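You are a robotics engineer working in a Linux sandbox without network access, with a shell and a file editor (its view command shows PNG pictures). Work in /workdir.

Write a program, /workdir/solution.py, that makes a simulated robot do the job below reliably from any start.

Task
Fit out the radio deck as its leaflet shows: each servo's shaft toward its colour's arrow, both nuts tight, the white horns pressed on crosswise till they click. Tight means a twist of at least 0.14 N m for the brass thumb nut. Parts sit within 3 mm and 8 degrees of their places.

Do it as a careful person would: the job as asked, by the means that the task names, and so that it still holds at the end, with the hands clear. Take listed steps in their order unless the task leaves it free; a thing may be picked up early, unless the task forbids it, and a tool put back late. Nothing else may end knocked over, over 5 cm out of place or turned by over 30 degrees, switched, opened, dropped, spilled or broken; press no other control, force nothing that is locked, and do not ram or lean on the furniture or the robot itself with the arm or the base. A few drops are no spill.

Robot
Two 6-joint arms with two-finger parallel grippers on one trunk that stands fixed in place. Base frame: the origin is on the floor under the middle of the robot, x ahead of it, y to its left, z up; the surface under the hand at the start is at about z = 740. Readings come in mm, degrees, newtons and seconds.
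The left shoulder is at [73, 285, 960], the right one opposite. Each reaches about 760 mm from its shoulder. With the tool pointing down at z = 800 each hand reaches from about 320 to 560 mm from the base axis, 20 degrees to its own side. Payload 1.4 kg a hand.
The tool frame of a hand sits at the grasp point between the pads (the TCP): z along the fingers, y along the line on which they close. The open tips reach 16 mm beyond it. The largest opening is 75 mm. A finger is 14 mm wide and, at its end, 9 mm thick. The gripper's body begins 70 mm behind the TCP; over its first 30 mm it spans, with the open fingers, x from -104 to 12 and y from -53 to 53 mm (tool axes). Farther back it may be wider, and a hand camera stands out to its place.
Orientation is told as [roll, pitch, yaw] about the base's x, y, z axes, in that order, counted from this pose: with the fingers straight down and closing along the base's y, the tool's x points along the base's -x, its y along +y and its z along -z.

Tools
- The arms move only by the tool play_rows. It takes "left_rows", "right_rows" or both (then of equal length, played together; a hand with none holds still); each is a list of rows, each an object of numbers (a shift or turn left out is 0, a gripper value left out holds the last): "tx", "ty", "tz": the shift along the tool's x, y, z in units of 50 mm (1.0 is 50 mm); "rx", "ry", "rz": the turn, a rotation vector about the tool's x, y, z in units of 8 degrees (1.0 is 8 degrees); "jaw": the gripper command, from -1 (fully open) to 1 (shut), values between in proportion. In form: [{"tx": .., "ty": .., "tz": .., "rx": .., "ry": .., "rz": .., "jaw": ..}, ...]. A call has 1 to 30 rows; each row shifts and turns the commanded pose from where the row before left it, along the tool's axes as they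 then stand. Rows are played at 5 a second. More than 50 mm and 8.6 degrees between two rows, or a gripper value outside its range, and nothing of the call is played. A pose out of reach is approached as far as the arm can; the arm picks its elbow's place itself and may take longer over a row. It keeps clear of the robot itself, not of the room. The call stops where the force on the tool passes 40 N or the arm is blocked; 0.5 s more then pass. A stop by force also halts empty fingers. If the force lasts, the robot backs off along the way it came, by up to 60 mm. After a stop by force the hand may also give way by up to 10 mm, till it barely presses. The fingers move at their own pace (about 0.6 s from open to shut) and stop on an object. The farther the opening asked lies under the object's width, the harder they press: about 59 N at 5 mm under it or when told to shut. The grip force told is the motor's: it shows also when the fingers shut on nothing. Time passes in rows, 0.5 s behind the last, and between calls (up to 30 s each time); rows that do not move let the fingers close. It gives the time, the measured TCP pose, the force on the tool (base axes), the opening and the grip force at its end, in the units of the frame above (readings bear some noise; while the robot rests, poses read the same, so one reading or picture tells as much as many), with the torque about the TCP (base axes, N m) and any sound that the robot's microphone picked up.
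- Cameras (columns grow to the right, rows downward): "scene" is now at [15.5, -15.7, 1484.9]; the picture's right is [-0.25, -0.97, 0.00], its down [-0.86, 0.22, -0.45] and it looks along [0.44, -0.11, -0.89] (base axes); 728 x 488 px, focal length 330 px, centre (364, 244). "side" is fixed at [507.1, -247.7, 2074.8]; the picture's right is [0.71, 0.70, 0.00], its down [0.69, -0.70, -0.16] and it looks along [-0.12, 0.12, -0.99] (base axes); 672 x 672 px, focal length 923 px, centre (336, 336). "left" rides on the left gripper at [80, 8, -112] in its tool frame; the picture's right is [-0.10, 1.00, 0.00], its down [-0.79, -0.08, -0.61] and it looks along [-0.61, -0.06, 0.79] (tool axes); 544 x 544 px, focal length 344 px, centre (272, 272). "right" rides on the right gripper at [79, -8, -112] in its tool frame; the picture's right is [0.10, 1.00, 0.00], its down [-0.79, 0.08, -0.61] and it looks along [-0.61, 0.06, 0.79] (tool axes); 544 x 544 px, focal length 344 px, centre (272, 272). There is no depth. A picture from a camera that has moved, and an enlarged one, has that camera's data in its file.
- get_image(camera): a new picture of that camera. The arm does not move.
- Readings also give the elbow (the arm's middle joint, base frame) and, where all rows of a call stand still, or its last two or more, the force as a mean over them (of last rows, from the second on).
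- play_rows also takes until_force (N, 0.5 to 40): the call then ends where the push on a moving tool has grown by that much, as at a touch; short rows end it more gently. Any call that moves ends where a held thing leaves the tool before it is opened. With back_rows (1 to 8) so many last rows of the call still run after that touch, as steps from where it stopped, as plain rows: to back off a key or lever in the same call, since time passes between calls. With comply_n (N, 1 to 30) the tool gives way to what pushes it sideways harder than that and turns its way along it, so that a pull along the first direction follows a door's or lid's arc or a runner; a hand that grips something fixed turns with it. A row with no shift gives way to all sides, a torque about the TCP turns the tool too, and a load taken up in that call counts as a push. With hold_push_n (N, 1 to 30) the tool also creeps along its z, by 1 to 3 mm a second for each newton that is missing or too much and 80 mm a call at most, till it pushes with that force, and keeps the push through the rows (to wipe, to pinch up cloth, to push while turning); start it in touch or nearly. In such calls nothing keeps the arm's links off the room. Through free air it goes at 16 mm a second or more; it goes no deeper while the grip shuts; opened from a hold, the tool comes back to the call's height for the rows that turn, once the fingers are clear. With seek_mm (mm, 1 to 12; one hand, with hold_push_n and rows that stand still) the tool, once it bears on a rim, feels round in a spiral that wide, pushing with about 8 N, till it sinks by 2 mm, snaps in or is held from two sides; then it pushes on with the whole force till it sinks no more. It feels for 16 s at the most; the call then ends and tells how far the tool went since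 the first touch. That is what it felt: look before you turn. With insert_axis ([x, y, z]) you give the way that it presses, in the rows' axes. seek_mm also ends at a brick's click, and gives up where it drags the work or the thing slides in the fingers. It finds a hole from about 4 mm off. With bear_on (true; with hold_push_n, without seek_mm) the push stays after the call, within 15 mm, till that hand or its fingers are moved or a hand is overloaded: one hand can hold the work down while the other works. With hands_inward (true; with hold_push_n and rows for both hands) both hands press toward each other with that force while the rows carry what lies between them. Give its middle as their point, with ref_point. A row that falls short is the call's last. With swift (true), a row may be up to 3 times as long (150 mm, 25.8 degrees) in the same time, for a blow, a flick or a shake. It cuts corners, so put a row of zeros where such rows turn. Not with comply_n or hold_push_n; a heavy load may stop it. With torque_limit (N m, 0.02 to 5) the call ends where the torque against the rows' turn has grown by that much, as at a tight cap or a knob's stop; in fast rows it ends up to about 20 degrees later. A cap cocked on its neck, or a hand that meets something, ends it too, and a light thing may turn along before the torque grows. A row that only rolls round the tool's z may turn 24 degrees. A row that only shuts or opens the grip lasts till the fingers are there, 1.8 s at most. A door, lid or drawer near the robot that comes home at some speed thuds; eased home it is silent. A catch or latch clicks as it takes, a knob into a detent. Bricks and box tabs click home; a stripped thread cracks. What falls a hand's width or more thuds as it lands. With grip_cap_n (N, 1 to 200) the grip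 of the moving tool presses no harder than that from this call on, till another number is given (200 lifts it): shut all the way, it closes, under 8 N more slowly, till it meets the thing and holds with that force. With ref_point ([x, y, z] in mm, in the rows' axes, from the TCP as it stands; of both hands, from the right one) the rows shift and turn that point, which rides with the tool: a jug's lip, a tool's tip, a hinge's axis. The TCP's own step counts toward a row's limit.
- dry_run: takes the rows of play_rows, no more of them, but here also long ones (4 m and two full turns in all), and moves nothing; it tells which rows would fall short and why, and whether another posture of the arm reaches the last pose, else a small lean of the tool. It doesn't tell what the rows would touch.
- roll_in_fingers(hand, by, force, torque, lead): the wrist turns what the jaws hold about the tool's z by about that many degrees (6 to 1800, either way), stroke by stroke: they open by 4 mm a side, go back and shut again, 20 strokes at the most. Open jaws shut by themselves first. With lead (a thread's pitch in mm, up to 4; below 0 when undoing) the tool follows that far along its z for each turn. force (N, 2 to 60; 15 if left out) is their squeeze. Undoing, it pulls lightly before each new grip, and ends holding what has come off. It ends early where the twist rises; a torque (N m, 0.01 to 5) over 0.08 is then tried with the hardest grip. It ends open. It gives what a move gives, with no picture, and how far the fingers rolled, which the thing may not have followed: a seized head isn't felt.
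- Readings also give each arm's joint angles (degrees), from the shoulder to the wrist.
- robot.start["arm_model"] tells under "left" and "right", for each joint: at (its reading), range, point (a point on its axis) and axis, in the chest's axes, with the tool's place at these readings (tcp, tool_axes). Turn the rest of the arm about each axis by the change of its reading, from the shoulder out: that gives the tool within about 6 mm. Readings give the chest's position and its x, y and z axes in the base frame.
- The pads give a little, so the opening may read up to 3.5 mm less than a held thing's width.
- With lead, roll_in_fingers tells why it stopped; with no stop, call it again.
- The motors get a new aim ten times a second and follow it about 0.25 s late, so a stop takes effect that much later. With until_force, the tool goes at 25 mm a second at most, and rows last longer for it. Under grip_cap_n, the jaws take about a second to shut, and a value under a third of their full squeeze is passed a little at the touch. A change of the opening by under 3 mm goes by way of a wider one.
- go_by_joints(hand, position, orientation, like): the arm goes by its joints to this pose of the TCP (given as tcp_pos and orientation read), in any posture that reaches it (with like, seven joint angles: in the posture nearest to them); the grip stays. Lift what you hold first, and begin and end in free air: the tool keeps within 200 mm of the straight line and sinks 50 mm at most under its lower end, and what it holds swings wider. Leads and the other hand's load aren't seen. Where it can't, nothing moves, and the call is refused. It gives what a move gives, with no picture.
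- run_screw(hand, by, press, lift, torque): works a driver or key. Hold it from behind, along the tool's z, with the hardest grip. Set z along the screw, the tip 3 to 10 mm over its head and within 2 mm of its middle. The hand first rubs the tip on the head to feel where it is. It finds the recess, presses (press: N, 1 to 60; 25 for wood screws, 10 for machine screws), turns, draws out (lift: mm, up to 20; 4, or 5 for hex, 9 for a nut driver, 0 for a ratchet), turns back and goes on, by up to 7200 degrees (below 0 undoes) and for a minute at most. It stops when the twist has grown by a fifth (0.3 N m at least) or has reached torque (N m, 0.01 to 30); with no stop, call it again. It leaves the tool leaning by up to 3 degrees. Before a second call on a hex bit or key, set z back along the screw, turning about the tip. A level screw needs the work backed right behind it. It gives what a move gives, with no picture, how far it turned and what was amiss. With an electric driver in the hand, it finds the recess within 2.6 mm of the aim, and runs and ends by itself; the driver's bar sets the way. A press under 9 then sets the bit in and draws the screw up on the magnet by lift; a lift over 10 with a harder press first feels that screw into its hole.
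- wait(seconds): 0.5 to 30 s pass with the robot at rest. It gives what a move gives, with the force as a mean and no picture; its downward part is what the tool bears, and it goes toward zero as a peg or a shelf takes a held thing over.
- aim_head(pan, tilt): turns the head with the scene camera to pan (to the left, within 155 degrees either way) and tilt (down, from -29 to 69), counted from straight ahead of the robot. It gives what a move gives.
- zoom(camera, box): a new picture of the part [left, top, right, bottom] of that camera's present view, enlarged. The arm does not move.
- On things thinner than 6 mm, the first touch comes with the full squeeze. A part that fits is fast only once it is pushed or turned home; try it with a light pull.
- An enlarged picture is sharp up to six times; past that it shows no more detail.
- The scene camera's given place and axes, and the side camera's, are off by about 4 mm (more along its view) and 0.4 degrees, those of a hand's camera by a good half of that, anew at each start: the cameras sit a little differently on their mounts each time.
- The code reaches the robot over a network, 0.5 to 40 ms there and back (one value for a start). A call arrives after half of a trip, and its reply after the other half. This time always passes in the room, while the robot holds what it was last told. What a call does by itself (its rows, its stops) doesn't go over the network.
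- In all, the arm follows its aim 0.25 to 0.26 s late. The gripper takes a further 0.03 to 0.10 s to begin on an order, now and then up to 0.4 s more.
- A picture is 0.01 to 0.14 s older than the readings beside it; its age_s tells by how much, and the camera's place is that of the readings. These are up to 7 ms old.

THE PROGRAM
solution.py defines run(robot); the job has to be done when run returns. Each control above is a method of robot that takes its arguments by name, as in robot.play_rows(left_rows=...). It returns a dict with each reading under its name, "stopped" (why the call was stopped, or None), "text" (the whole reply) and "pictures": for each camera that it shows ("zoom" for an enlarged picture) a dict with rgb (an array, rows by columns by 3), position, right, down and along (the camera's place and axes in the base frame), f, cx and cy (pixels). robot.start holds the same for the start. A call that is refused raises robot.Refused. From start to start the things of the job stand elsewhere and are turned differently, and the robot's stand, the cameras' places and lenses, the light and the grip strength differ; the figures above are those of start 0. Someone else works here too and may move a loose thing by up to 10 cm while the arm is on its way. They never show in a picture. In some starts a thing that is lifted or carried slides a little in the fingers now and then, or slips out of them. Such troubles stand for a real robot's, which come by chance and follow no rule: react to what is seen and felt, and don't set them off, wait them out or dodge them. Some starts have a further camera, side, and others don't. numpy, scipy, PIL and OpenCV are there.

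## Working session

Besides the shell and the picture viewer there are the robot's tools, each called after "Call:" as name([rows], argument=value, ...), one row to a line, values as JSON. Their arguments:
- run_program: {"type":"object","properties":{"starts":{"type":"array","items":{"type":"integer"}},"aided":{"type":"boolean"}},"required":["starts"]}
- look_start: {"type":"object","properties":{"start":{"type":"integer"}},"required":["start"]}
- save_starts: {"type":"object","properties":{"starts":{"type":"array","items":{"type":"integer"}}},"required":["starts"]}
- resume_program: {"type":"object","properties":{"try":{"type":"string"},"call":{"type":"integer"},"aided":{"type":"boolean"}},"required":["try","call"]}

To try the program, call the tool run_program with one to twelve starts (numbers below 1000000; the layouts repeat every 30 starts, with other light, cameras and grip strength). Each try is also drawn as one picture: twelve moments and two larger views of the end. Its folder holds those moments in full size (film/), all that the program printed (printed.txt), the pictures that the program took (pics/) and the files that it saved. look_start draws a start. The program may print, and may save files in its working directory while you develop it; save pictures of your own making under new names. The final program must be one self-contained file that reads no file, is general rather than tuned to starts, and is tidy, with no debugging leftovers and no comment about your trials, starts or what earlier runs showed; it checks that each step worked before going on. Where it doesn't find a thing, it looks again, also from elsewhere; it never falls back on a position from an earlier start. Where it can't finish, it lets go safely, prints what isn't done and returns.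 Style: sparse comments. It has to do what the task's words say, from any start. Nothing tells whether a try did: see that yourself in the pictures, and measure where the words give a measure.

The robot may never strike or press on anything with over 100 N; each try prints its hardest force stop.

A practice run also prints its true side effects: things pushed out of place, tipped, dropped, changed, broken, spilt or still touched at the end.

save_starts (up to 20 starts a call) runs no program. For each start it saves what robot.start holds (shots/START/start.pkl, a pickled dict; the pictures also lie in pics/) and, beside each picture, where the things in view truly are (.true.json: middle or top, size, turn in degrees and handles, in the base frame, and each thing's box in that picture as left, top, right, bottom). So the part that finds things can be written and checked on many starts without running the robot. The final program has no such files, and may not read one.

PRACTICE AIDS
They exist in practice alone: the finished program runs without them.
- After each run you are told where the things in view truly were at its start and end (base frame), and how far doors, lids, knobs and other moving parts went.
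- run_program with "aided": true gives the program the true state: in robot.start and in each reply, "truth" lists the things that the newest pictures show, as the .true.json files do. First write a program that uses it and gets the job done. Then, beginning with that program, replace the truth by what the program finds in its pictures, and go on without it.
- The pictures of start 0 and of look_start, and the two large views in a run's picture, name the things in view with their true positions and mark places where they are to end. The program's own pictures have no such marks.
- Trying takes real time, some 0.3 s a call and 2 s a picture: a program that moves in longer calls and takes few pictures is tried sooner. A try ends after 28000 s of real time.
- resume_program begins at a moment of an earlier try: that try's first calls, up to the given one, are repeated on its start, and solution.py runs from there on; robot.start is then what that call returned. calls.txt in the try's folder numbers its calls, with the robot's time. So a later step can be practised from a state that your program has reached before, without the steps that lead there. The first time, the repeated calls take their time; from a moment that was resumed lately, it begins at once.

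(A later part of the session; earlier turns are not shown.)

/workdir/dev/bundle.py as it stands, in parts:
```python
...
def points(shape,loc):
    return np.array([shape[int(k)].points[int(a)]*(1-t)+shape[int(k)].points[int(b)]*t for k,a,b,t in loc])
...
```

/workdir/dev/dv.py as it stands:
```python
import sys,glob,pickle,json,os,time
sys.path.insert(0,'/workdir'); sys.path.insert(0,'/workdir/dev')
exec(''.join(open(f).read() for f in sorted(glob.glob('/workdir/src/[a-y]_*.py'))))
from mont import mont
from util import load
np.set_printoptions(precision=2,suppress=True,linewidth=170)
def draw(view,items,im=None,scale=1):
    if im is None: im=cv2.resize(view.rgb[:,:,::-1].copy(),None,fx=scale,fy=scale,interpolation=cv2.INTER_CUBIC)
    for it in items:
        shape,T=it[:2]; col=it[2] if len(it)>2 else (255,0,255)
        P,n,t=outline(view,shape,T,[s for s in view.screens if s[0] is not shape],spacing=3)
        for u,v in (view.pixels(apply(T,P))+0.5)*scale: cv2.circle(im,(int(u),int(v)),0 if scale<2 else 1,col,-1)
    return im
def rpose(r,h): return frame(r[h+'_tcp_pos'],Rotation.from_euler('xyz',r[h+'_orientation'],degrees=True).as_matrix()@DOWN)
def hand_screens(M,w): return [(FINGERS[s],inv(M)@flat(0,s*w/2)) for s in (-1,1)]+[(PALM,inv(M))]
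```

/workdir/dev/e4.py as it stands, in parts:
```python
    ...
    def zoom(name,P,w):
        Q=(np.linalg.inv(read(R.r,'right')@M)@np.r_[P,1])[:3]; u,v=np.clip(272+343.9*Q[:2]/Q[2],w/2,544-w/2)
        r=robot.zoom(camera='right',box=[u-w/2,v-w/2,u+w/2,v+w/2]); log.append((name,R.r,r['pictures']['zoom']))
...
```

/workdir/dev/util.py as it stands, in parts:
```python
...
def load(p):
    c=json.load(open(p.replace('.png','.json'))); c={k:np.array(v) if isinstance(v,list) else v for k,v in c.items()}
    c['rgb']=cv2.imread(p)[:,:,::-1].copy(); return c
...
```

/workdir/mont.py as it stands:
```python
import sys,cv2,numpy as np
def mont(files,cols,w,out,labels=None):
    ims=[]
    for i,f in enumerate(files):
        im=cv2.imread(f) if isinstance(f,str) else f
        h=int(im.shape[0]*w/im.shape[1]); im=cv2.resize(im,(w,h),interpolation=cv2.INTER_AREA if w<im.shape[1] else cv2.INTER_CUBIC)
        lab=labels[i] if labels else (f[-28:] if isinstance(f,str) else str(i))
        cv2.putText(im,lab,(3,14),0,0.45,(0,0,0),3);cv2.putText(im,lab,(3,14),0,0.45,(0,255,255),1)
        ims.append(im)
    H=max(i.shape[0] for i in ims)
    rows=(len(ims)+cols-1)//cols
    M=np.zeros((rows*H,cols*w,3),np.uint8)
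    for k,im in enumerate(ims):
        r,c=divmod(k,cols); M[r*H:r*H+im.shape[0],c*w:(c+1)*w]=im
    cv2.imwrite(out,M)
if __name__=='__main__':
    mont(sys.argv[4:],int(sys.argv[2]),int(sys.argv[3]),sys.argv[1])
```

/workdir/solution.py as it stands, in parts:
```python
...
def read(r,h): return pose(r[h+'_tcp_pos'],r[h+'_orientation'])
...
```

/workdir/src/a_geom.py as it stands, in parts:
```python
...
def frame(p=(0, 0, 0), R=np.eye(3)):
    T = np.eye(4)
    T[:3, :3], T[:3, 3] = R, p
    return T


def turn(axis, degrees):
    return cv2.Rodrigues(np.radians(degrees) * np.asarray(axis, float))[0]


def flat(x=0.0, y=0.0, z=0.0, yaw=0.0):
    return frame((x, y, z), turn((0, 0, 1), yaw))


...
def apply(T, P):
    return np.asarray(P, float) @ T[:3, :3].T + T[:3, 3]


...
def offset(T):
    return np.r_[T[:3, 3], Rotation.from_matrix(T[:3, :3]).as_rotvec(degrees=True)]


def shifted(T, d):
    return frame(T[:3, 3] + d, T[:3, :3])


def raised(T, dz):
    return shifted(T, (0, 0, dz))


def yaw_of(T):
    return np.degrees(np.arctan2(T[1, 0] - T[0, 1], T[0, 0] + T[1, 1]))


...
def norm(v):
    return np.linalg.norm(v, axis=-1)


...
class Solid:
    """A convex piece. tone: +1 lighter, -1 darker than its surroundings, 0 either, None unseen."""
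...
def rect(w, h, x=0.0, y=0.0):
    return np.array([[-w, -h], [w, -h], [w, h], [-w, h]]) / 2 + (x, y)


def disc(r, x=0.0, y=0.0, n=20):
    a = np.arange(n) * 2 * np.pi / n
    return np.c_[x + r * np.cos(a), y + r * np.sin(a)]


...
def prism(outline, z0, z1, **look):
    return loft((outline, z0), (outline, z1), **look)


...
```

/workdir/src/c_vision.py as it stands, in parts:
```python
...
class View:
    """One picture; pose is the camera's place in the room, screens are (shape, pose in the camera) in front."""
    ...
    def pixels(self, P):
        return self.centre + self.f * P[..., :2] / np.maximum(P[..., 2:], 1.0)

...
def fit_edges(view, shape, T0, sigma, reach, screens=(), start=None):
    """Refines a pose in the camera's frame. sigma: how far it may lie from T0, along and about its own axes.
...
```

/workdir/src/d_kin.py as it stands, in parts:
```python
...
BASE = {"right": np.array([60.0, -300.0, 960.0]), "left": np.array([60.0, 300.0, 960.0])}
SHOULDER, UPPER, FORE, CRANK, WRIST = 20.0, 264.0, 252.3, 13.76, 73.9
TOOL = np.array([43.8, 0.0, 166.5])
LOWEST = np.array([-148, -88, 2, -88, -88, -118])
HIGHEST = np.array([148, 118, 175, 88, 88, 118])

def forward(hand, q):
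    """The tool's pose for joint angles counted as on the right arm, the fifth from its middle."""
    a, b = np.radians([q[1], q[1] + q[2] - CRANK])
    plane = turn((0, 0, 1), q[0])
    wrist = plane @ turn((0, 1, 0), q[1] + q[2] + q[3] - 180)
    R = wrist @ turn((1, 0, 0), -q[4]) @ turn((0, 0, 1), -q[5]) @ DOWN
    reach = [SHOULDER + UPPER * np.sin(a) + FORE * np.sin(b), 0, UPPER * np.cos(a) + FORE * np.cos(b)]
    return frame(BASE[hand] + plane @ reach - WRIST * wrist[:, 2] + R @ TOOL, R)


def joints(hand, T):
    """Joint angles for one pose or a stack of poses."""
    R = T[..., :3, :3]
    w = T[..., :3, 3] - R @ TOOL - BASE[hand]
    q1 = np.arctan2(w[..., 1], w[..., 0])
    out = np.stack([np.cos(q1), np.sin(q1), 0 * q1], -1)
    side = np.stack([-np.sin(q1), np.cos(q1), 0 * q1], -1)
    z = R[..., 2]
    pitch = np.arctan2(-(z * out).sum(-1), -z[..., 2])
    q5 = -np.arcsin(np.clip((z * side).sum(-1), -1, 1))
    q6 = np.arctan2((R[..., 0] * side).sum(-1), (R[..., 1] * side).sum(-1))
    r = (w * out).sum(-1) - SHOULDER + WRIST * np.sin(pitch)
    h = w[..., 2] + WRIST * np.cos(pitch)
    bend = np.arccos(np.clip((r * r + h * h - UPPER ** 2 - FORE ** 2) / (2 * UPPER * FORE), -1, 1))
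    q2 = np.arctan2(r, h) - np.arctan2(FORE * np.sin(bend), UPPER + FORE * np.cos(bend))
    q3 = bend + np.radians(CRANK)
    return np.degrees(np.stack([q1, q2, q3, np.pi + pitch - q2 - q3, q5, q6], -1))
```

View /workdir/tmp/m.png

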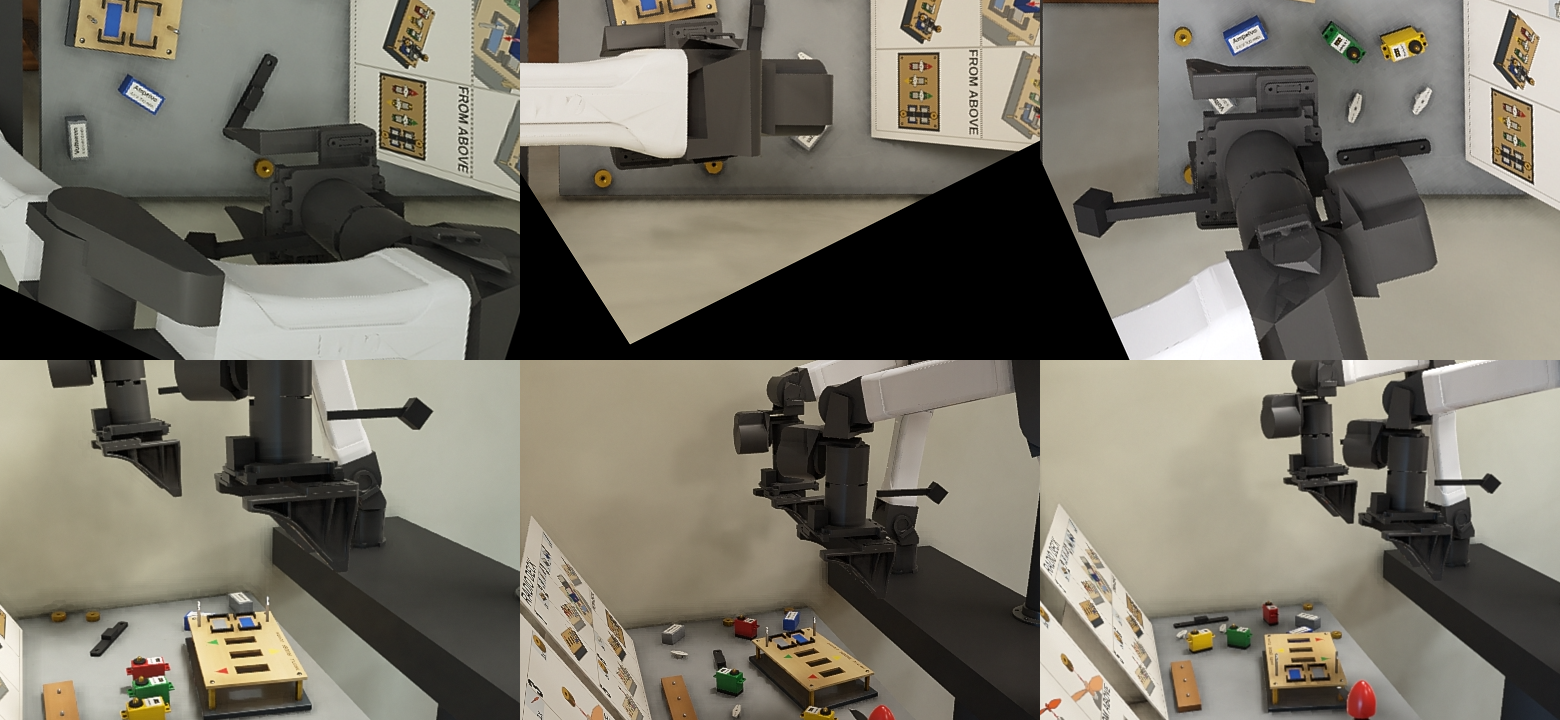

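```bash
cd /workdir && cat > src/e_arm.py <<'E'


# ---------------------------------------------------------------- one arm

class Trouble(Exception):
    """A step did not work."""


def bend(q, errors):
    """How far the links lie from their motors' readings: fixed offsets and the sag under their weight."""
    a, b, c = np.radians([q[1], q[1] + q[2] - CRANK, q[1] + q[2] + q[3]])
    levers = np.cumsum([140 * np.sin(c), FORE * np.sin(b), UPPER * np.sin(a)]) / (100, 250, 400)
    return errors[:6] + np.r_[0, errors[6:10] * np.r_[levers[::-1], np.sin(np.radians(q[4]))], 0]


def between(A, B, mm=35.0, degrees=7.0):
    """Evenly spaced poses from A to B, without A."""
    shift, spin = B[:3, 3] - A[:3, 3], offset(inv(A) @ B)[3:]
    n = int(max(1, np.ceil(norm(shift) / mm), np.ceil(norm(spin) / degrees)))
    return [frame(A[:3, 3] + shift * k / n, A[:3, :3] @ turn(spin, k / n)) for k in range(1, n + 1)]


class Arm:
    """Poses are true ones, as far as they are known; only read and aim are in the motors' terms."""

    def __init__(self, robot, hand):
        self.robot, self.hand = robot, hand
        self.errors = np.zeros(10)
        self.sightings = []
        self.held = None
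        self.take(robot.start)
        self.aim = self.read
        self.mount = inv(self.read) @ View(robot.start["pictures"][hand]).told

    def take(self, reply):
        get = lambda name: reply[f"{self.hand}_{name}"]
        R = Rotation.from_euler("xyz", get("orientation"), degrees=True).as_matrix()
        self.read = frame(get("tcp_pos"), R @ DOWN)
        self.q = joints(self.hand, self.read)
        self.width, self.force = get("grip_width"), np.array(get("ft_force"))
        self.stopped, self.text = reply.get("stopped"), reply.get("text", "")

    @property
    def pose(self):
        return forward(self.hand, self.q + bend(self.q, self.errors))

    def command(self, T):
        true = q = joints(self.hand, T)
        for _ in range(2):
            q = true - bend(q, self.errors)
        return forward(self.hand, q)

    def play(self, aims, opening=None, **options):
        """Plays motor poses; gives whether all of them ran."""
        for first in range(0, len(aims), 30):
            rows = []
            for T in aims[first:first + 30]:
                v = offset(inv(self.aim) @ T) / (50, 50, 50, 8, 8, 8)
                rows.append(dict(zip(("tx", "ty", "tz", "rx", "ry", "rz"), v.tolist())))
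                if opening is not None:
                    rows[-1]["jaw"] = float(np.clip(1 - opening / 37.5, -1, 1))
                self.aim = T
            self.take(self.robot.play_rows(**{f"{self.hand}_rows": rows}, **options))
            if self.stopped:
                self.aim = self.read
                return False
        return True

    def move(self, T, opening=None, mm=35.0, **options):
        return self.play(between(self.aim, self.command(T), mm), opening, **options)

    def grip(self, opening, **options):
        self.play([self.aim], opening, **options)

    def settle(self, T, tolerance=0.5, tries=6, axes=np.eye(3)):
        """Works the tool to T against the joints' friction."""
        goal = self.command(T)
        for _ in range(tries):
            miss = goal[:3, 3] - self.read[:3, 3]
            spin = offset(inv(self.read) @ goal)[3:]
            if norm(axes @ miss) < tolerance and norm(spin) < tolerance:
                return True
            self.play([frame(self.aim[:3, 3] + 0.6 * miss, self.aim[:3, :3] @ turn(spin, 0.6))])
        return False

    def screens(self):
        tool = inv(self.mount)
        return [(FINGERS[side], tool @ flat(0, side * self.width / 2)) for side in (-1, 1)] + [(PALM, tool)]

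    def look(self, points=None, least=150):
        """A picture from the hand, enlarged around the given points."""
        camera = self.pose @ self.mount
        if points is None:
            picture = self.robot.get_image(camera=self.hand)["pictures"][self.hand]
        else:
            whole = View(self.robot.start["pictures"][self.hand])
            uv = np.clip(whole.pixels(apply(inv(camera), points)), 0, whole.size)
            half = np.clip(np.ptp(uv, axis=0).max() + 30, least, whole.size.min()) / 2
            middle = np.clip((uv.min(0) + uv.max(0)) / 2, half, whole.size - half)
            box = np.r_[np.ceil(middle - half), np.floor(middle + half)]
            picture = self.robot.zoom(camera=self.hand, box=box.tolist())["pictures"]["zoom"]
        return View(picture, camera, self.screens())

    def find_mount(self):
        """Places the camera on the hand by where it sees the open fingertips."""
        shape = [Solid(solid.points + (0, side * 37.5, 0), tone=solid.tone)
                 for side in (-1, 1) for solid in FINGERS[side]] + PALM
        view = self.look(apply(self.pose, [(0, -46, 16), (0, 46, 16), (-30, 0, -15)]))
        view.screens = []
        T, found, _ = fit_edges(view, shape, inv(self.mount), (2, 2, 2.5, 0.15, 0.15, 0.15), 5)
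        if found > 0.75:
            self.mount = inv(T)
        return found > 0.75


def calibrate(arms, deck):
    """Fits the arms' errors and the deck's place to all sightings of the deck."""
    spread = np.array([1, 1.5, 1.5, 1.5, 2.5, 2.5, 0.7, 0.7, 1, 0.7])
    noise = np.diag([0.7, 0.7, 0.5, 0.15, 0.15, 0.15]) ** 2
    weights = [[np.linalg.cholesky(np.linalg.inv(np.linalg.inv(H + 1e-4 * np.eye(6)) + noise)).T
                for _, _, H in arm.sightings] for arm in arms]

    def misfit(x):
        D = flat(x[0], x[1], TABLE, x[2])
        out = []
        for arm, errors, weight in zip(arms, x[3:].reshape(-1, 10), weights):
            out.append(errors / spread)
            for (q, T, _), W in zip(arm.sightings, weight):
                out.append(W @ offset(inv(forward(arm.hand, q + bend(q, errors)) @ arm.mount @ T) @ D))
        return np.concatenate(out)

    x = np.r_[deck[:2, 3], yaw_of(deck), np.concatenate([arm.errors for arm in arms])]
    x = least_squares(misfit, x, loss="soft_l1", f_scale=2.0, max_nfev=6).x
    for arm, errors in zip(arms, x[3:].reshape(-1, 10)):
        arm.errors = errors
    return flat(x[0], x[1], TABLE, x[2])
E
cat > dev/mk.sh <<'E'
#!/bin/bash
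cd /workdir; cat src/[a-y]_*.py "$@" > solution.py; python -m py_compile solution.py && rm -rf __pycache__
E
chmod +x dev/mk.sh
cat > dev/e6.py <<'E'
import pickle
np.set_printoptions(precision=1,suppress=True,linewidth=170)
def tool(p,yaw=0,lean=0): return frame(p,turn((0,0,1),yaw)@turn((0,1,0),-lean)@DOWN)
def run(robot):
    R=Arm(robot,'right'); L=Arm(robot,'left'); log=[]
    L.move(tool([300,330,1000]))
    m=R.mount; print(R.find_mount(),offset(inv(m)@R.mount))
    rng=np.random.default_rng(0)
    for i in range(10):
        T=tool([400,-250,860]+rng.normal(0,15,3),rng.normal(0,15)); R.move(T); t=R.robot.wait(seconds=.5)['time_s']; e=[]
        for k in range(6):
            if i%2: R.settle(T,0.01,1)
            else: R.play([R.aim])
            e.append(norm(R.pose[:3,3]-T[:3,3]))
        print(i%2,np.array(e),offset(inv(T)@R.pose))
    R.move(tool([400,-340,860])); R.grip(0); print(R.force)
    R.move(tool([400,-480,860]),until_force=8); print(R.text)
    p=R.read; R.play(between(R.aim,shifted(R.aim,(0,40,0)))); R.play([R.aim]); R.play([R.aim]); print(R.read[:3,3]-p[:3,3])
    R.move(tool([400,-330,800])); R.play([R.aim]); print(R.force)
    for f in (3,6,10):
        R.move(tool([400,-330,740]),until_force=f); print(R.stopped,R.read[:3,3],R.force)
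        R.play([R.aim]); print(R.read[:3,3],R.force)
        p=R.read; R.play(between(R.aim,raised(R.aim,20))); R.play([R.aim]); R.play([R.aim]); print(R.read[:3,3]-p[:3,3],R.force)
    R.move(tool([400,-330,762])); R.play([R.aim]*5,hold_push_n=5); print(R.text)
    p=R.read; R.aim=R.read; R.play(between(R.aim,raised(R.aim,20))); R.play([R.aim]); R.play([R.aim]); print(R.read[:3,3]-p[:3,3],R.force)
E
dev/mk.sh dev/e6.py
```

```text
(no output)
```

Call:
run_program(starts=[15])

```text
start 15: the program ran to its end; ended at 96 s after 110 calls; force stops 0; side effects: none; picture: runs/010_start15/film.png
truly, at the start (base frame, mm): plywood deck middle [307.0, -152.0, 781.0], turned -98.0 degrees; red servo middle [431.0, -153.0, 763.0], turned -94.0 degrees; yellow servo middle [452.0, -51.0, 763.0], turned -90.0 degrees; green servo middle [437.0, -99.0, 763.0], turned -88.0 degrees; blue radio battery middle [321.0, -313.0, 752.0], turned -33.0 degrees; grey receiver middle [242.0, -366.0, 752.0], turned 94.0 degrees; black clamp strap middle [459.0, -319.0, 747.0], turned -29.0 degrees; white servo horn middle [530.0, 48.0, 745.0], turned 78.0 degrees; white servo horn middle [448.0, 17.0, 745.0], turned 3.0 degrees; white servo horn middle [344.0, 96.0, 745.0], turned 162.0 degrees; brass thumb nut middle [474.0, -407.0, 745.0], turned 92.0 degrees; brass thumb nut middle [525.0, -424.0, 745.0], turned 165.0 degrees; red nose cone middle [350.0, 240.0, 871.0], turned -90.0 degrees; broken black propeller middle [350.0, 250.0, 843.0], turned -90.0 degrees; orange propeller middle [515.0, 230.0, 771.0], turned -90.0 degrees; horn holder middle [540.0, -100.0, 748.0], turned -90.0 degrees
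truly, at the end (base frame, mm): plywood deck middle [307.0, -152.0, 781.0], turned -98.0 degrees; red servo middle [431.0, -153.0, 763.0], turned -94.0 degrees; yellow servo middle [452.0, -51.0, 763.0], turned -90.0 degrees; green servo middle [437.0, -99.0, 763.0], turned -88.0 degrees; blue radio battery middle [321.0, -313.0, 752.0], turned -33.0 degrees; grey receiver middle [242.0, -366.0, 752.0], turned 94.0 degrees; black clamp strap middle [459.0, -319.0, 747.0], turned -29.0 degrees; white servo horn middle [530.0, 48.0, 745.0], turned 78.0 degrees; white servo horn middle [448.0, 17.0, 745.0], turned 3.0 degrees; white servo horn middle [344.0, 96.0, 745.0], turned 162.0 degrees; brass thumb nut middle [474.0, -407.0, 745.0], turned 92.0 degrees; brass thumb nut middle [525.0, -424.0, 745.0], turned 165.0 degrees; red nose cone middle [350.0, 240.0, 871.0], turned -90.0 degrees; broken black propeller middle [350.0, 250.0, 843.0], turned -90.0 degrees; horn holder middle [540.0, -100.0, 748.0], turned -90.0 degrees; radio deck leaflet middle [679.0, -177.0, 873.0], turned -91.0 degrees
: 0.0
left_joint angles: [-5.8, 2.6, 0.0, 96.7, 80.2, 90.5, -5.8]
left_elbow: [89.8, 303.2, 1224.3]
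right_tcp_pos: [398.8, -392.9, 859.7]
right_orientation: [-0.4, 0.5, 1.0]
right_ft_force: [0.4, 0.3, 0.0]
right_wrist_torque: [0.02, -0.02, 0.05]
right_grip_width: 0.0
right_gripper_force: 43.5
right_joint angles: [-13.3, 31.5, 0.0, 92.1, 56.8, 90.5, -14.3]
right_elbow: [215.4, -335.5, 1185.0]
right joints allow a turn about the tool's z of: [140.0, -100.0]
the right forearm leant on something, up to 16 N
chest position: [-0.1, 0.1, 960.0]
chest axes: [[1.0, 0.0, 0.0], [0.0, 1.0, 0.0], [0.0, 0.0, 1.0]]
stopped in row 3 (right hand): the force on the tool changed by as much as was asked; the commanded pose now lies on the row's line, as far along as the tool got
[ 0.8 37.4 -1.6]
[ 0.2 -0.6  0.8]
stopped in row 1 (right hand): the force on the tool changed by as much as was asked; the commanded pose now lies on the row's line, as far along as the tool got [ 403.7 -332.3  786.6] [-0.6  0.1  0. ]
[ 403.9 -331.8  786.7] [ 0.7 -0.2 -0.5]
[-0.7  0.  19.6] [ 0.4 -0.4 -1.5]
stopped in row 2 (right hand): the force on the tool changed by as much as was asked; the commanded pose now lies on the row's line, as far along as the tool got [ 402.1 -329.9  756.3] [0.3 0.5 0.3]
[ 402.9 -330.1  756.2] [ 2.5 -0.5 -0.8]
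[-3.6  0.2 14.4] [ 0.8 -1.  -1.3]
stopped in row 2 (right hand): the force on the tool changed by as much as was asked; the commanded pose now lies on the row's line, as far along as the tool got [ 400.9 -330.5  755.7] [-3.2  0.6  1.6]
[ 401.5 -330.5  755.4] [ 0.1 -0.3  0.4]
[-3.6  0.6 15.4] [ 0.1  0.3 -1.4]
time_s: 93.9
left_tcp_pos: [299.9, 330.2, 1002.3]
left_orientation: [0.6, -0.4, 0.0]
left_ft_force: [-0.9, -0.8, -1.1]
left_mean force: [-0.07, 0.16, 0.03]
left_wrist_torque: [0.0, -0.03, 0.0]
left_grip_width: 75.0
left_gripper_force: 0.1
left_joint angles: [-5.8, 2.6, 0.0, 96.7, 80.2, 90.5, -5.8]
left_elbow: [89.8, 303.2, 1224.3]
right_tcp_pos: [400.0, -330.6, 754.5]
right_orientation: [0.0, -0.3, 0.0]
right_ft_force: [-1.1, 1.2, 3.7]
right_mean force: [-0.94, 0.25, 3.45]
right_wrist_torque: [0.0, -0.02, -0.05]
right_grip_width: 0.0
right_gripper_force: 43.8
right_joint angles: [-4.6, 40.9, 0.0, 103.5, 35.3, 89.9, -4.6]
right_elbow: [251.7, -313.3, 1159.4]
right joints allow a turn about the tool's z of: [130.0, -110.0]
chest position: [-0.1, 0.1, 960.0]
chest axes: [[1.0, 0.0, 0.0001], [0.0, 1.0, 0.0], [-0.0001, 0.0, 1.0]]
[-5.2  1.   8.8] [ 1.  -1.5 -0.6]
```

```bash
cd /workdir && head -24 runs/010_start15/printed.txt; ls runs/010_start15 runs/010_start15/film; sed -n '85,112p' runs/010_start15/calls.txt | cut -c1-220
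```

```text
True [-1.3  2.4  2.5 -0.1  0.   0.3]
0 [1.5 1.5 1.4 1.4 1.3 1.3] [ 0.7 -0.9 -0.7 -0.4  0.2 -0. ]
1 [1.8 2.3 1.5 2.7 3.3 1.2] [-0.6  0.3 -0.9 -0.  -0.2 -0.2]
0 [2.5 2.5 2.4 2.4 2.4 2.4] [-1.  -0.2 -2.1  0.1 -0.1 -0.5]
1 [1.1 1.1 0.9 0.9 0.5 0.6] [ 0.5  0.1  0.1  0.  -0.1  0.2]
0 [2.1 2.2 2.2 2.2 2.2 2.2] [-2.2 -0.2  0.2  0.1 -0.3  0.2]
1 [0.5 0.5 0.5 0.5 0.3 0.3] [-0.2  0.1 -0.1  0.   0.   0.1]
0 [1.1 1.1 1.1 1.1 1.1 1.1] [-0.3  1.1  0.  -0.  -0.3 -0.4]
1 [1.  1.6 1.2 0.5 0.4 1. ] [ 0.  -0.6 -0.7  0.  -0.2  0.2]
0 [2.  2.  1.9 1.9 1.9 1.9] [-0.3 -1.2  1.4  0.  -0.1  0.6]
1 [1.3 1.6 0.9 1.4 1.7 1.5] [-0.4  0.1 -1.4  0.1 -0.3 -0.1]
[-2.1  0.5  0. ]
time_s: 72.2
left_tcp_pos: [299.9, 330.1, 1002.3]
left_orientation: [0.6, -0.4, 0.0]
left_ft_force: [0.2, -0.2, 0.0]
left_wrist_torque: [0.02, -0.01, 0.0]
left_grip_width: 75.0
left_gripper_force: 0.0
left_joint angles: [-5.8, 2.6, 0.0, 96.7, 80.2, 90.5, -5.8]
left_elbow: [89.8, 303.2, 1224.3]
right_tcp_pos: [398.8, -392.9, 859.7]
right_orientation: [-0.4, 0.5, 1.0]
right_ft_force: [0.4, 0.3, 0.0]
runs/010_start15:
calls.txt
film
film.png
pics
printed.txt
solution.py

runs/010_start15/film:
00_0s.png
01_11s.png
02_16s.png
03_27s.png
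04_38s.png
05_44s.png
06_55s.png
07_60s.png
08_72s.png
09_84s.png
10_89s.png
11_96s.png
85 72.2 s play_rows
86 73.1 s play_rows
87 73.8 s play_rows
88 74.6 s play_rows
89 75.5 s play_rows
90 76.2 s play_rows
91 77.7 s play_rows
92 78.4 s play_rows
93 79.2 s play_rows
94 79.9 s play_rows
95 80.6 s play_rows
96 83.7 s play_rows
97 84.4 s play_rows
98 85.2 s play_rows
99 85.9 s play_rows
100 86.6 s play_rows
101 88.8 s play_rows
102 89.5 s play_rows
103 90.2 s play_rows
104 91.0 s play_rows
105 91.7 s play_rows
106 92.4 s play_rows
107 93.9 s play_rows
108 94.6 s play_rows
109 95.3 s play_rows
110 96.0 s play_rows
```

```bash
cd /workdir
cat > dev/truth.py <<'E'
import json,glob,numpy as np
def truth(i):
    out=[]
    for f in sorted(glob.glob(f'/workdir/shots/{i%30}/pics/*.true.json')):
        for t in json.load(open(f))['things']:
            if not any(o['name']==t['name'] and np.allclose(o['centre'],t['centre'],atol=1.5) for o in out): out.append(t)
    return out
if __name__=='__main__':
  for i in range(30):
    T=truth(i); h=[t for t in T if t['name']=='horn holder']
    ref=h[0]['centre'] if h else None
    n=sum(any(k in t['name'] for k in ('servo','receiver','battery','strap','thumb nut')) for t in T)
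    print(i,ref and ref[:2],h and h[0]['yaw'],n,[(t['name'][:12],[int(a-b) for a,b in zip(t['centre'],(ref or [0,0])[:2]+[740])],t['yaw'],t['tilt'],t['size']) for t in T if 'leaflet' in t['name']],[(t['name'][:10],[int(a-b) for a,b in zip(t['centre'],(ref or [0,0])[:2]+[740])]) for t in T if not any(k in t['name'] for k in ('servo','receiver','battery','strap','thumb nut','leaflet','deck','holder','black prop'))])
E
python dev/truth.py
```

```text
0 [540.0, -100.0] -90.0 11 [] [('red nose c', [-190, 340, 131]), ('orange pro', [-25, 330, 31])]
1 [540.0, -100.0] -90.0 11 [] [('red nose c', [-190, 340, 131]), ('orange pro', [-25, 330, 31])]
2 [540.0, -100.0] -90.0 11 [] [('red nose c', [-190, 340, 131]), ('orange pro', [-25, 330, 31])]
3 None [] 11 [] [('red nose c', [300, 190, 131]), ('orange pro', [465, 180, 31])]
4 [590.0, -100.0] -90.0 11 [] [('red nose c', [-190, 340, 131]), ('orange pro', [-25, 330, 31])]
5 [640.0, -100.0] -90.0 11 [] [('red nose c', [-190, 340, 131]), ('orange pro', [-25, 330, 31])]
6 None [] 11 [] [('red nose c', [450, 240, 131]), ('orange pro', [615, 230, 31])]
7 [540.0, -100.0] -90.0 11 [] [('red nose c', [-190, 340, 131]), ('orange pro', [-25, 330, 31])]
8 None [] 11 [] [('red nose c', [350, 240, 131]), ('orange pro', [515, 230, 31])]
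9 [490.0, -150.0] -90.0 11 [] [('red nose c', [-190, 340, 131]), ('orange pro', [-25, 330, 31])]
10 [540.0, -100.0] -90.0 11 [] [('red nose c', [-190, 340, 131]), ('orange pro', [-25, 330, 31])]
11 [490.0, -150.0] -90.0 11 [] [('red nose c', [-190, 340, 131]), ('orange pro', [-25, 330, 31])]
12 [540.0, -100.0] -90.0 11 [] [('red nose c', [-190, 340, 131]), ('orange pro', [-25, 330, 31])]
13 [640.0, -100.0] -90.0 11 [] [('red nose c', [-190, 340, 131]), ('orange pro', [-25, 330, 31])]
14 [540.0, -100.0] -90.0 11 [] [('red nose c', [-190, 340, 131]), ('orange pro', [-25, 330, 31])]
15 [540.0, -100.0] -90.0 11 [] [('red nose c', [-190, 340, 131]), ('orange pro', [-25, 330, 31])]
16 [540.0, -100.0] -90.0 11 [] [('red nose c', [-190, 340, 131]), ('orange pro', [-25, 330, 31])]
17 None [] 11 [] [('red nose c', [500, 90, 131])]
18 None [] 11 [] [('red nose c', [400, 190, 131]), ('orange pro', [565, 180, 31])]
19 [540.0, -100.0] -90.0 11 [] [('red nose c', [-190, 340, 131]), ('orange pro', [-25, 330, 31])]
20 [490.0, -100.0] -90.0 11 [] [('red nose c', [-190, 340, 131]), ('orange pro', [-25, 330, 31])]
21 [540.0, -150.0] -90.0 11 [] [('red nose c', [-190, 340, 131]), ('orange pro', [-25, 330, 31])]
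22 [590.0, -100.0] -90.0 11 [] [('red nose c', [-190, 340, 131]), ('orange pro', [-25, 330, 31])]
23 [490.0, -200.0] -90.0 10 [] [('red nose c', [-190, 340, 131]), ('orange pro', [-25, 330, 31])]
24 [540.0, -100.0] -90.0 11 [] [('red nose c', [-190, 340, 131]), ('orange pro', [-25, 330, 31])]
25 None [] 11 [] [('red nose c', [400, 190, 131]), ('orange pro', [565, 180, 31])]
26 [540.0, -150.0] -90.0 11 [] [('red nose c', [-190, 340, 131]), ('orange pro', [-25, 330, 31])]
27 [540.0, -100.0] -90.0 11 [] [('red nose c', [-190, 340, 131]), ('orange pro', [-25, 330, 31])]
28 [640.0, -100.0] -90.0 11 [] [('red nose c', [-190, 340, 131]), ('orange pro', [-25, 330, 31])]
29 [490.0, -100.0] -90.0 11 [] [('red nose c', [-190, 340, 131]), ('orange pro', [-25, 330, 31])]
```

```bash
cd /workdir && cat >> dev/truth.py <<'E'
KEYS={'red servo':'red','green servo':'green','yellow servo':'yellow','blue radio battery':'battery','grey receiver':'receiver','black clamp strap':'strap','white servo horn':'horn','brass thumb nut':'nut','plywood deck':'deck'}
def layout(i):
    T=truth(i); c=[t for t in T if t['name']=='red nose cone'][0]['centre']
    return dict(holder=(c[0]+190,c[1]-340),things=[(KEYS[t['name']],t['centre'][0],t['centre'][1],t['foot_top_z'][0],t['yaw'],t['tilt']) for t in T if t['name'] in KEYS])
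E
cd dev && python - <<'E'
from truth import *
rows=[]
for i in range(30):
    L=layout(i); hx,hy=L['holder']
    for n,x,y,z,yaw,tilt in L['things']: rows.append((i,n,x-hx,y-hy,z,yaw,tilt))
print('near wall',[(i,n,int(y+347),int(yaw)) for i,n,x,y,z,yaw,t in rows if y+347<60])
print('near leaflet',[(i,n,int(42-x),int(yaw)) for i,n,x,y,z,yaw,t in rows if 42-x<50])
print('off table',[(i,n,int(z),t) for i,n,x,y,z,yaw,t in rows if abs(z-740)>.6 or t>0])
print('left',[(i,n,int(x),int(y)) for i,n,x,y,z,yaw,t in rows if y>200])
print('deck',[(i,int(x),int(y),int(yaw)) for i,n,x,y,z,yaw,t in rows if n=='deck'])
E
```

```text
near wall [(4, 'receiver', 37, 23), (5, 'nut', 40, -71), (6, 'receiver', 55, -140), (6, 'nut', 53, 29), (8, 'nut', 32, 8), (11, 'receiver', 39, -33), (11, 'horn', 37, 30), (12, 'receiver', 56, -168), (12, 'nut', 46, 135), (13, 'strap', 57, 98), (13, 'nut', 31, -21), (15, 'nut', 40, 92), (15, 'nut', 23, 165), (16, 'battery', 43, -96), (16, 'receiver', 50, -128), (17, 'horn', 25, -124), (19, 'nut', 42, 99), (19, 'nut', 25, 130), (20, 'nut', 46, -8), (21, 'receiver', 59, -33), (21, 'nut', 34, 101), (22, 'nut', 45, -81), (24, 'nut', 39, -178), (25, 'receiver', 58, -25), (26, 'nut', 50, 156), (27, 'receiver', 44, -96), (28, 'battery', 59, -51)]
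near leaflet [(0, 'horn', 40, 113), (1, 'receiver', 35, -57), (2, 'horn', 47, 16), (3, 'horn', 40, -14), (3, 'horn', 39, -101), (4, 'red', 49, 18), (5, 'horn', 43, -34), (6, 'receiver', 46, -140), (9, 'battery', 36, -53), (9, 'horn', 35, 11), (10, 'receiver', 46, -177), (11, 'horn', 49, 30), (12, 'battery', 44, -9), (16, 'strap', 33, -178), (17, 'yellow', 43, -122), (21, 'nut', 29, -14), (24, 'horn', 37, 58), (25, 'receiver', 44, -25), (27, 'nut', 46, -40), (28, 'nut', 38, -139), (29, 'horn', 32, -28), (29, 'horn', 36, -37)]
off table [(0, 'horn', 752, 0), (4, 'horn', 754, 0), (6, 'horn', 746, 0), (8, 'horn', 737, 90), (9, 'horn', 752, 0), (24, 'horn', 746, 0), (29, 'horn', 740, 180)]
left [(2, 'yellow', -202, 226), (7, 'horn', -135, 231), (16, 'yellow', -186, 211), (21, 'green', -122, 255)]
deck [(0, -240, 57, 91), (1, -221, -69, -86), (2, -215, -70, -90), (3, -220, -34, -90), (4, -215, -79, 88), (5, -230, -72, -97), (6, -215, -70, -90), (7, -215, -70, -90), (8, -228, -42, -92), (9, -212, -28, 80), (10, -217, 20, -99), (11, -214, 120, -93), (12, -232, -76, -81), (13, -198, 22, 81), (14, -192, 67, 98), (15, -233, -52, -98), (16, -222, -62, -83), (17, -215, -70, -90), (18, -231, -73, -93), (19, -230, -26, -80), (20, -226, -87, -90), (21, -206, -95, -89), (22, -208, 17, 96), (23, -245, -59, -93), (24, -237, -68, -80), (25, -239, -35, -89), (26, -215, -70, -90), (27, -225, -79, -81), (28, -236, -58, -100), (29, -231, -76, -93)]
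```

```bash
cd /workdir
python - <<'E'
s=open('/workdir/src/d_kin.py').read()
a=s.index('def forward'); b=s.index('def joints')
s=s[:a]+'''def links(hand, q):
    """Elbow, wrist and tool for joint angles counted as on the right arm, the fifth from its middle."""
    a, b = np.radians([q[1], q[1] + q[2] - CRANK])
    plane = turn((0, 0, 1), q[0])
    elbow = BASE[hand] + plane @ [SHOULDER + UPPER * np.sin(a), 0, UPPER * np.cos(a)]
    W = plane @ turn((0, 1, 0), q[1] + q[2] + q[3] - 180)
    wrist = elbow + plane @ [FORE * np.sin(b), 0, FORE * np.cos(b)] - WRIST * W[:, 2]
    R = W @ turn((1, 0, 0), -q[4]) @ turn((0, 0, 1), -q[5]) @ DOWN
    return elbow, frame(wrist, W), frame(wrist + R @ TOOL, R)


def forward(hand, q):
    return links(hand, q)[2]


def leeway(hand, q):
    """Degrees to the nearest joint stop or to the stretched elbow; below zero out of reach."""
    return min((q - LOWEST).min(), (HIGHEST - q).min())


'''+s[b:]
s=s.replace("LOWEST = np.array([-148, -88, 2, -88, -88, -118])","LOWEST = np.array([-148, -88, CRANK + 12, -88, -88, -118])").replace('def leeway(hand, q)','def leeway(q)')
open('/workdir/src/d_kin.py','w').write(s)
E
cat > src/f_room.py <<'E'


# ---------------------------------------------------------------- keeping clear

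def block(w, h, z0, z1, x=0.0, y=0.0):
    return prism(rect(w, h, x, y), z0, z1)


def wire(solid, spacing=5.0):
    return np.vstack([np.linspace(a, b, int(norm(b - a) / spacing) + 2) for a, b, _, _ in solid.edges])


FINGER = Solid([(x, y, z) for z, xs, ys in ((16, (-7, 6), (0, 4)), (-54, (-74, 7), (0, 27))) for x in xs for y in ys])
HAND = [block(116, 106, -100, -68, -46), block(104, 80, -70, -54, -46), block(30, 30, -128, -96, 82)]
FINGER_WIRE, HAND_WIRE = wire(FINGER, 6), np.vstack([wire(solid, 25) for solid in HAND])
WRIST_WIRE = np.array([(x, y, z) for x in (30, 92) for y, z in disc(34, n=10)])


def arm_points(hand, q):
    """Points and radii that cover the arm behind its fingers."""
    elbow, wrist, tool = links(hand, q)
    balls = np.vstack([apply(tool, [(-TOOL[0], 0, z) for z in (-110, -140, -170)]),
                       np.linspace(apply(wrist, (0, 0, WRIST)), elbow, 6)])
    points = np.vstack([apply(tool, HAND_WIRE), apply(wrist, WRIST_WIRE)])
    return np.vstack([balls, points]), np.r_[[31] * 3, [40] * 6, np.zeros(len(points))]


class Obstacles:
    def __init__(self, walls, things):
        """Both are lists of (solid, pose); only things are small enough to poke into the hand."""
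        planes = [np.c_[n := solid.planes[:, :3] @ T[:3, :3].T, solid.planes[:, 3] - n @ T[:3, 3]]
                  for solid, T in walls + things]
        self.planes = np.vstack(planes)
        self.firsts = np.cumsum([0] + [len(p) for p in planes[:-1]])
        self.points = np.vstack([apply(T, wire(solid)) for solid, T in things] + [np.zeros((1, 3))])

    def gap(self, P):
        return np.maximum.reduceat(P @ self.planes[:, :3].T + self.planes[:, 3], self.firsts, axis=1).min(1)

    def gaps(self, hand, T, opening):
        """How far the fingers, and how far the rest of the arm, stay from everything."""
        finger = FINGER_WIRE + (0, opening / 2, 0)
        fingers = self.gap(apply(T, np.vstack([finger, finger * (1, -1, 1)]))).min()
        P, radii = arm_points(hand, joints(hand, T))
        rest = (self.gap(P) - radii).min()
        near = apply(inv(T), self.points[norm(self.points - T[:3, 3]) < 170])
        if len(near):
            rest = min(rest, *(solid.gap(near).min() for solid in HAND))
            near[:, 1] = np.abs(near[:, 1]) - opening / 2
            fingers = min(fingers, FINGER.gap(near).min())
        return fingers, rest
E
cat > dev/t11.py <<'E'
from dv import *
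ims=[]
for i,cam,box in ((15,'scene',(200,0,560,260)),(19,'scene',(300,0,660,260)),(13,'side',None),(0,'scene',None)):
    s=pickle.load(open(f'/workdir/shots/{i}/start.pkl','rb')); v=View(s['pictures'][cam]); k=3
    im=cv2.resize((np.sqrt(v.rgb[:,:,::-1]/255.)*255).astype(np.uint8),None,fx=k,fy=k,interpolation=cv2.INTER_CUBIC)
    for h in ('right',):
        T=rpose(s,h); P,r=arm_points(h,joints(h,T)); f=FINGER_WIRE+(0,37.5,0)
        P=np.vstack([P,apply(T,f),apply(T,f*(1,-1,1))]); r=np.r_[r,np.zeros(2*len(f))]
        Q=apply(inv(v.told),P); uv=(v.pixels(Q)+.5)*k
        for (a,b),rr,z in zip(uv,r,Q[:,2]): cv2.circle(im,(int(a),int(b)),int(max(1,rr*v.f/z*k)),(255,0,255) if rr else (0,255,255),1)
    c=uv[[0,3]].mean(0).astype(int); w=int(330*v.f/Q[0,2]*k); im=cv2.getRectSubPix(im,(2*w,2*w),(float(c[0]),float(c[1])))
    ims.append(im)
mont(ims[:3],3,530,'/workdir/tmp/m.png')
E
cd dev && python t11.py
```

```text
(no output)
```

View /workdir/tmp/m.png

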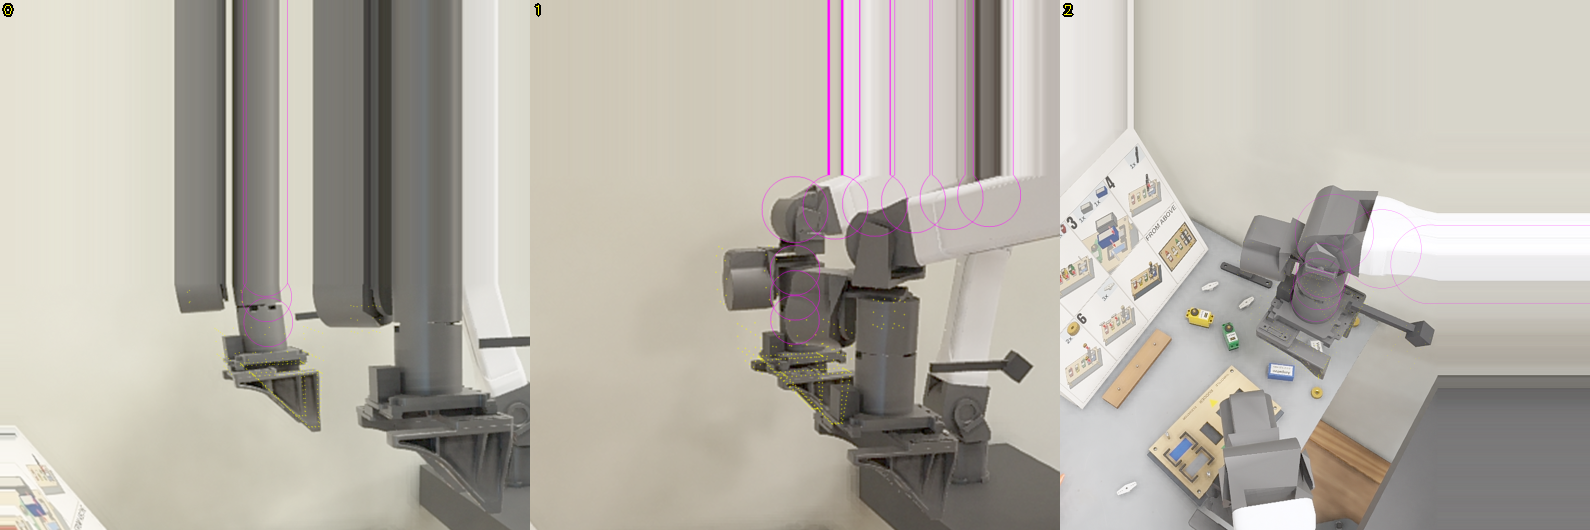

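```bash
cd /workdir && cat > dev/t12.py <<'E'
from dv import *
ims=[]
for i in (15,19,13,8):
    s=pickle.load(open(f'/workdir/shots/{i}/start.pkl','rb')); v=View(s['pictures']['scene'])
    im=(np.sqrt(v.rgb[:,:,::-1]/255.)*255).astype(np.uint8).copy()
    for P in wire(block(320,880,850,919,0),15):
        Q=apply(inv(v.told),P)
        if Q[2]>50: u=v.pixels(Q); cv2.circle(im,(int(u[0]),int(u[1])),1,(255,0,255),-1)
    ims.append(im[60:460,330:728])
cv2.imwrite('/workdir/tmp/m.png',np.hstack(ims))
E
cd dev && python t12.py
```

```text
(no output)
```

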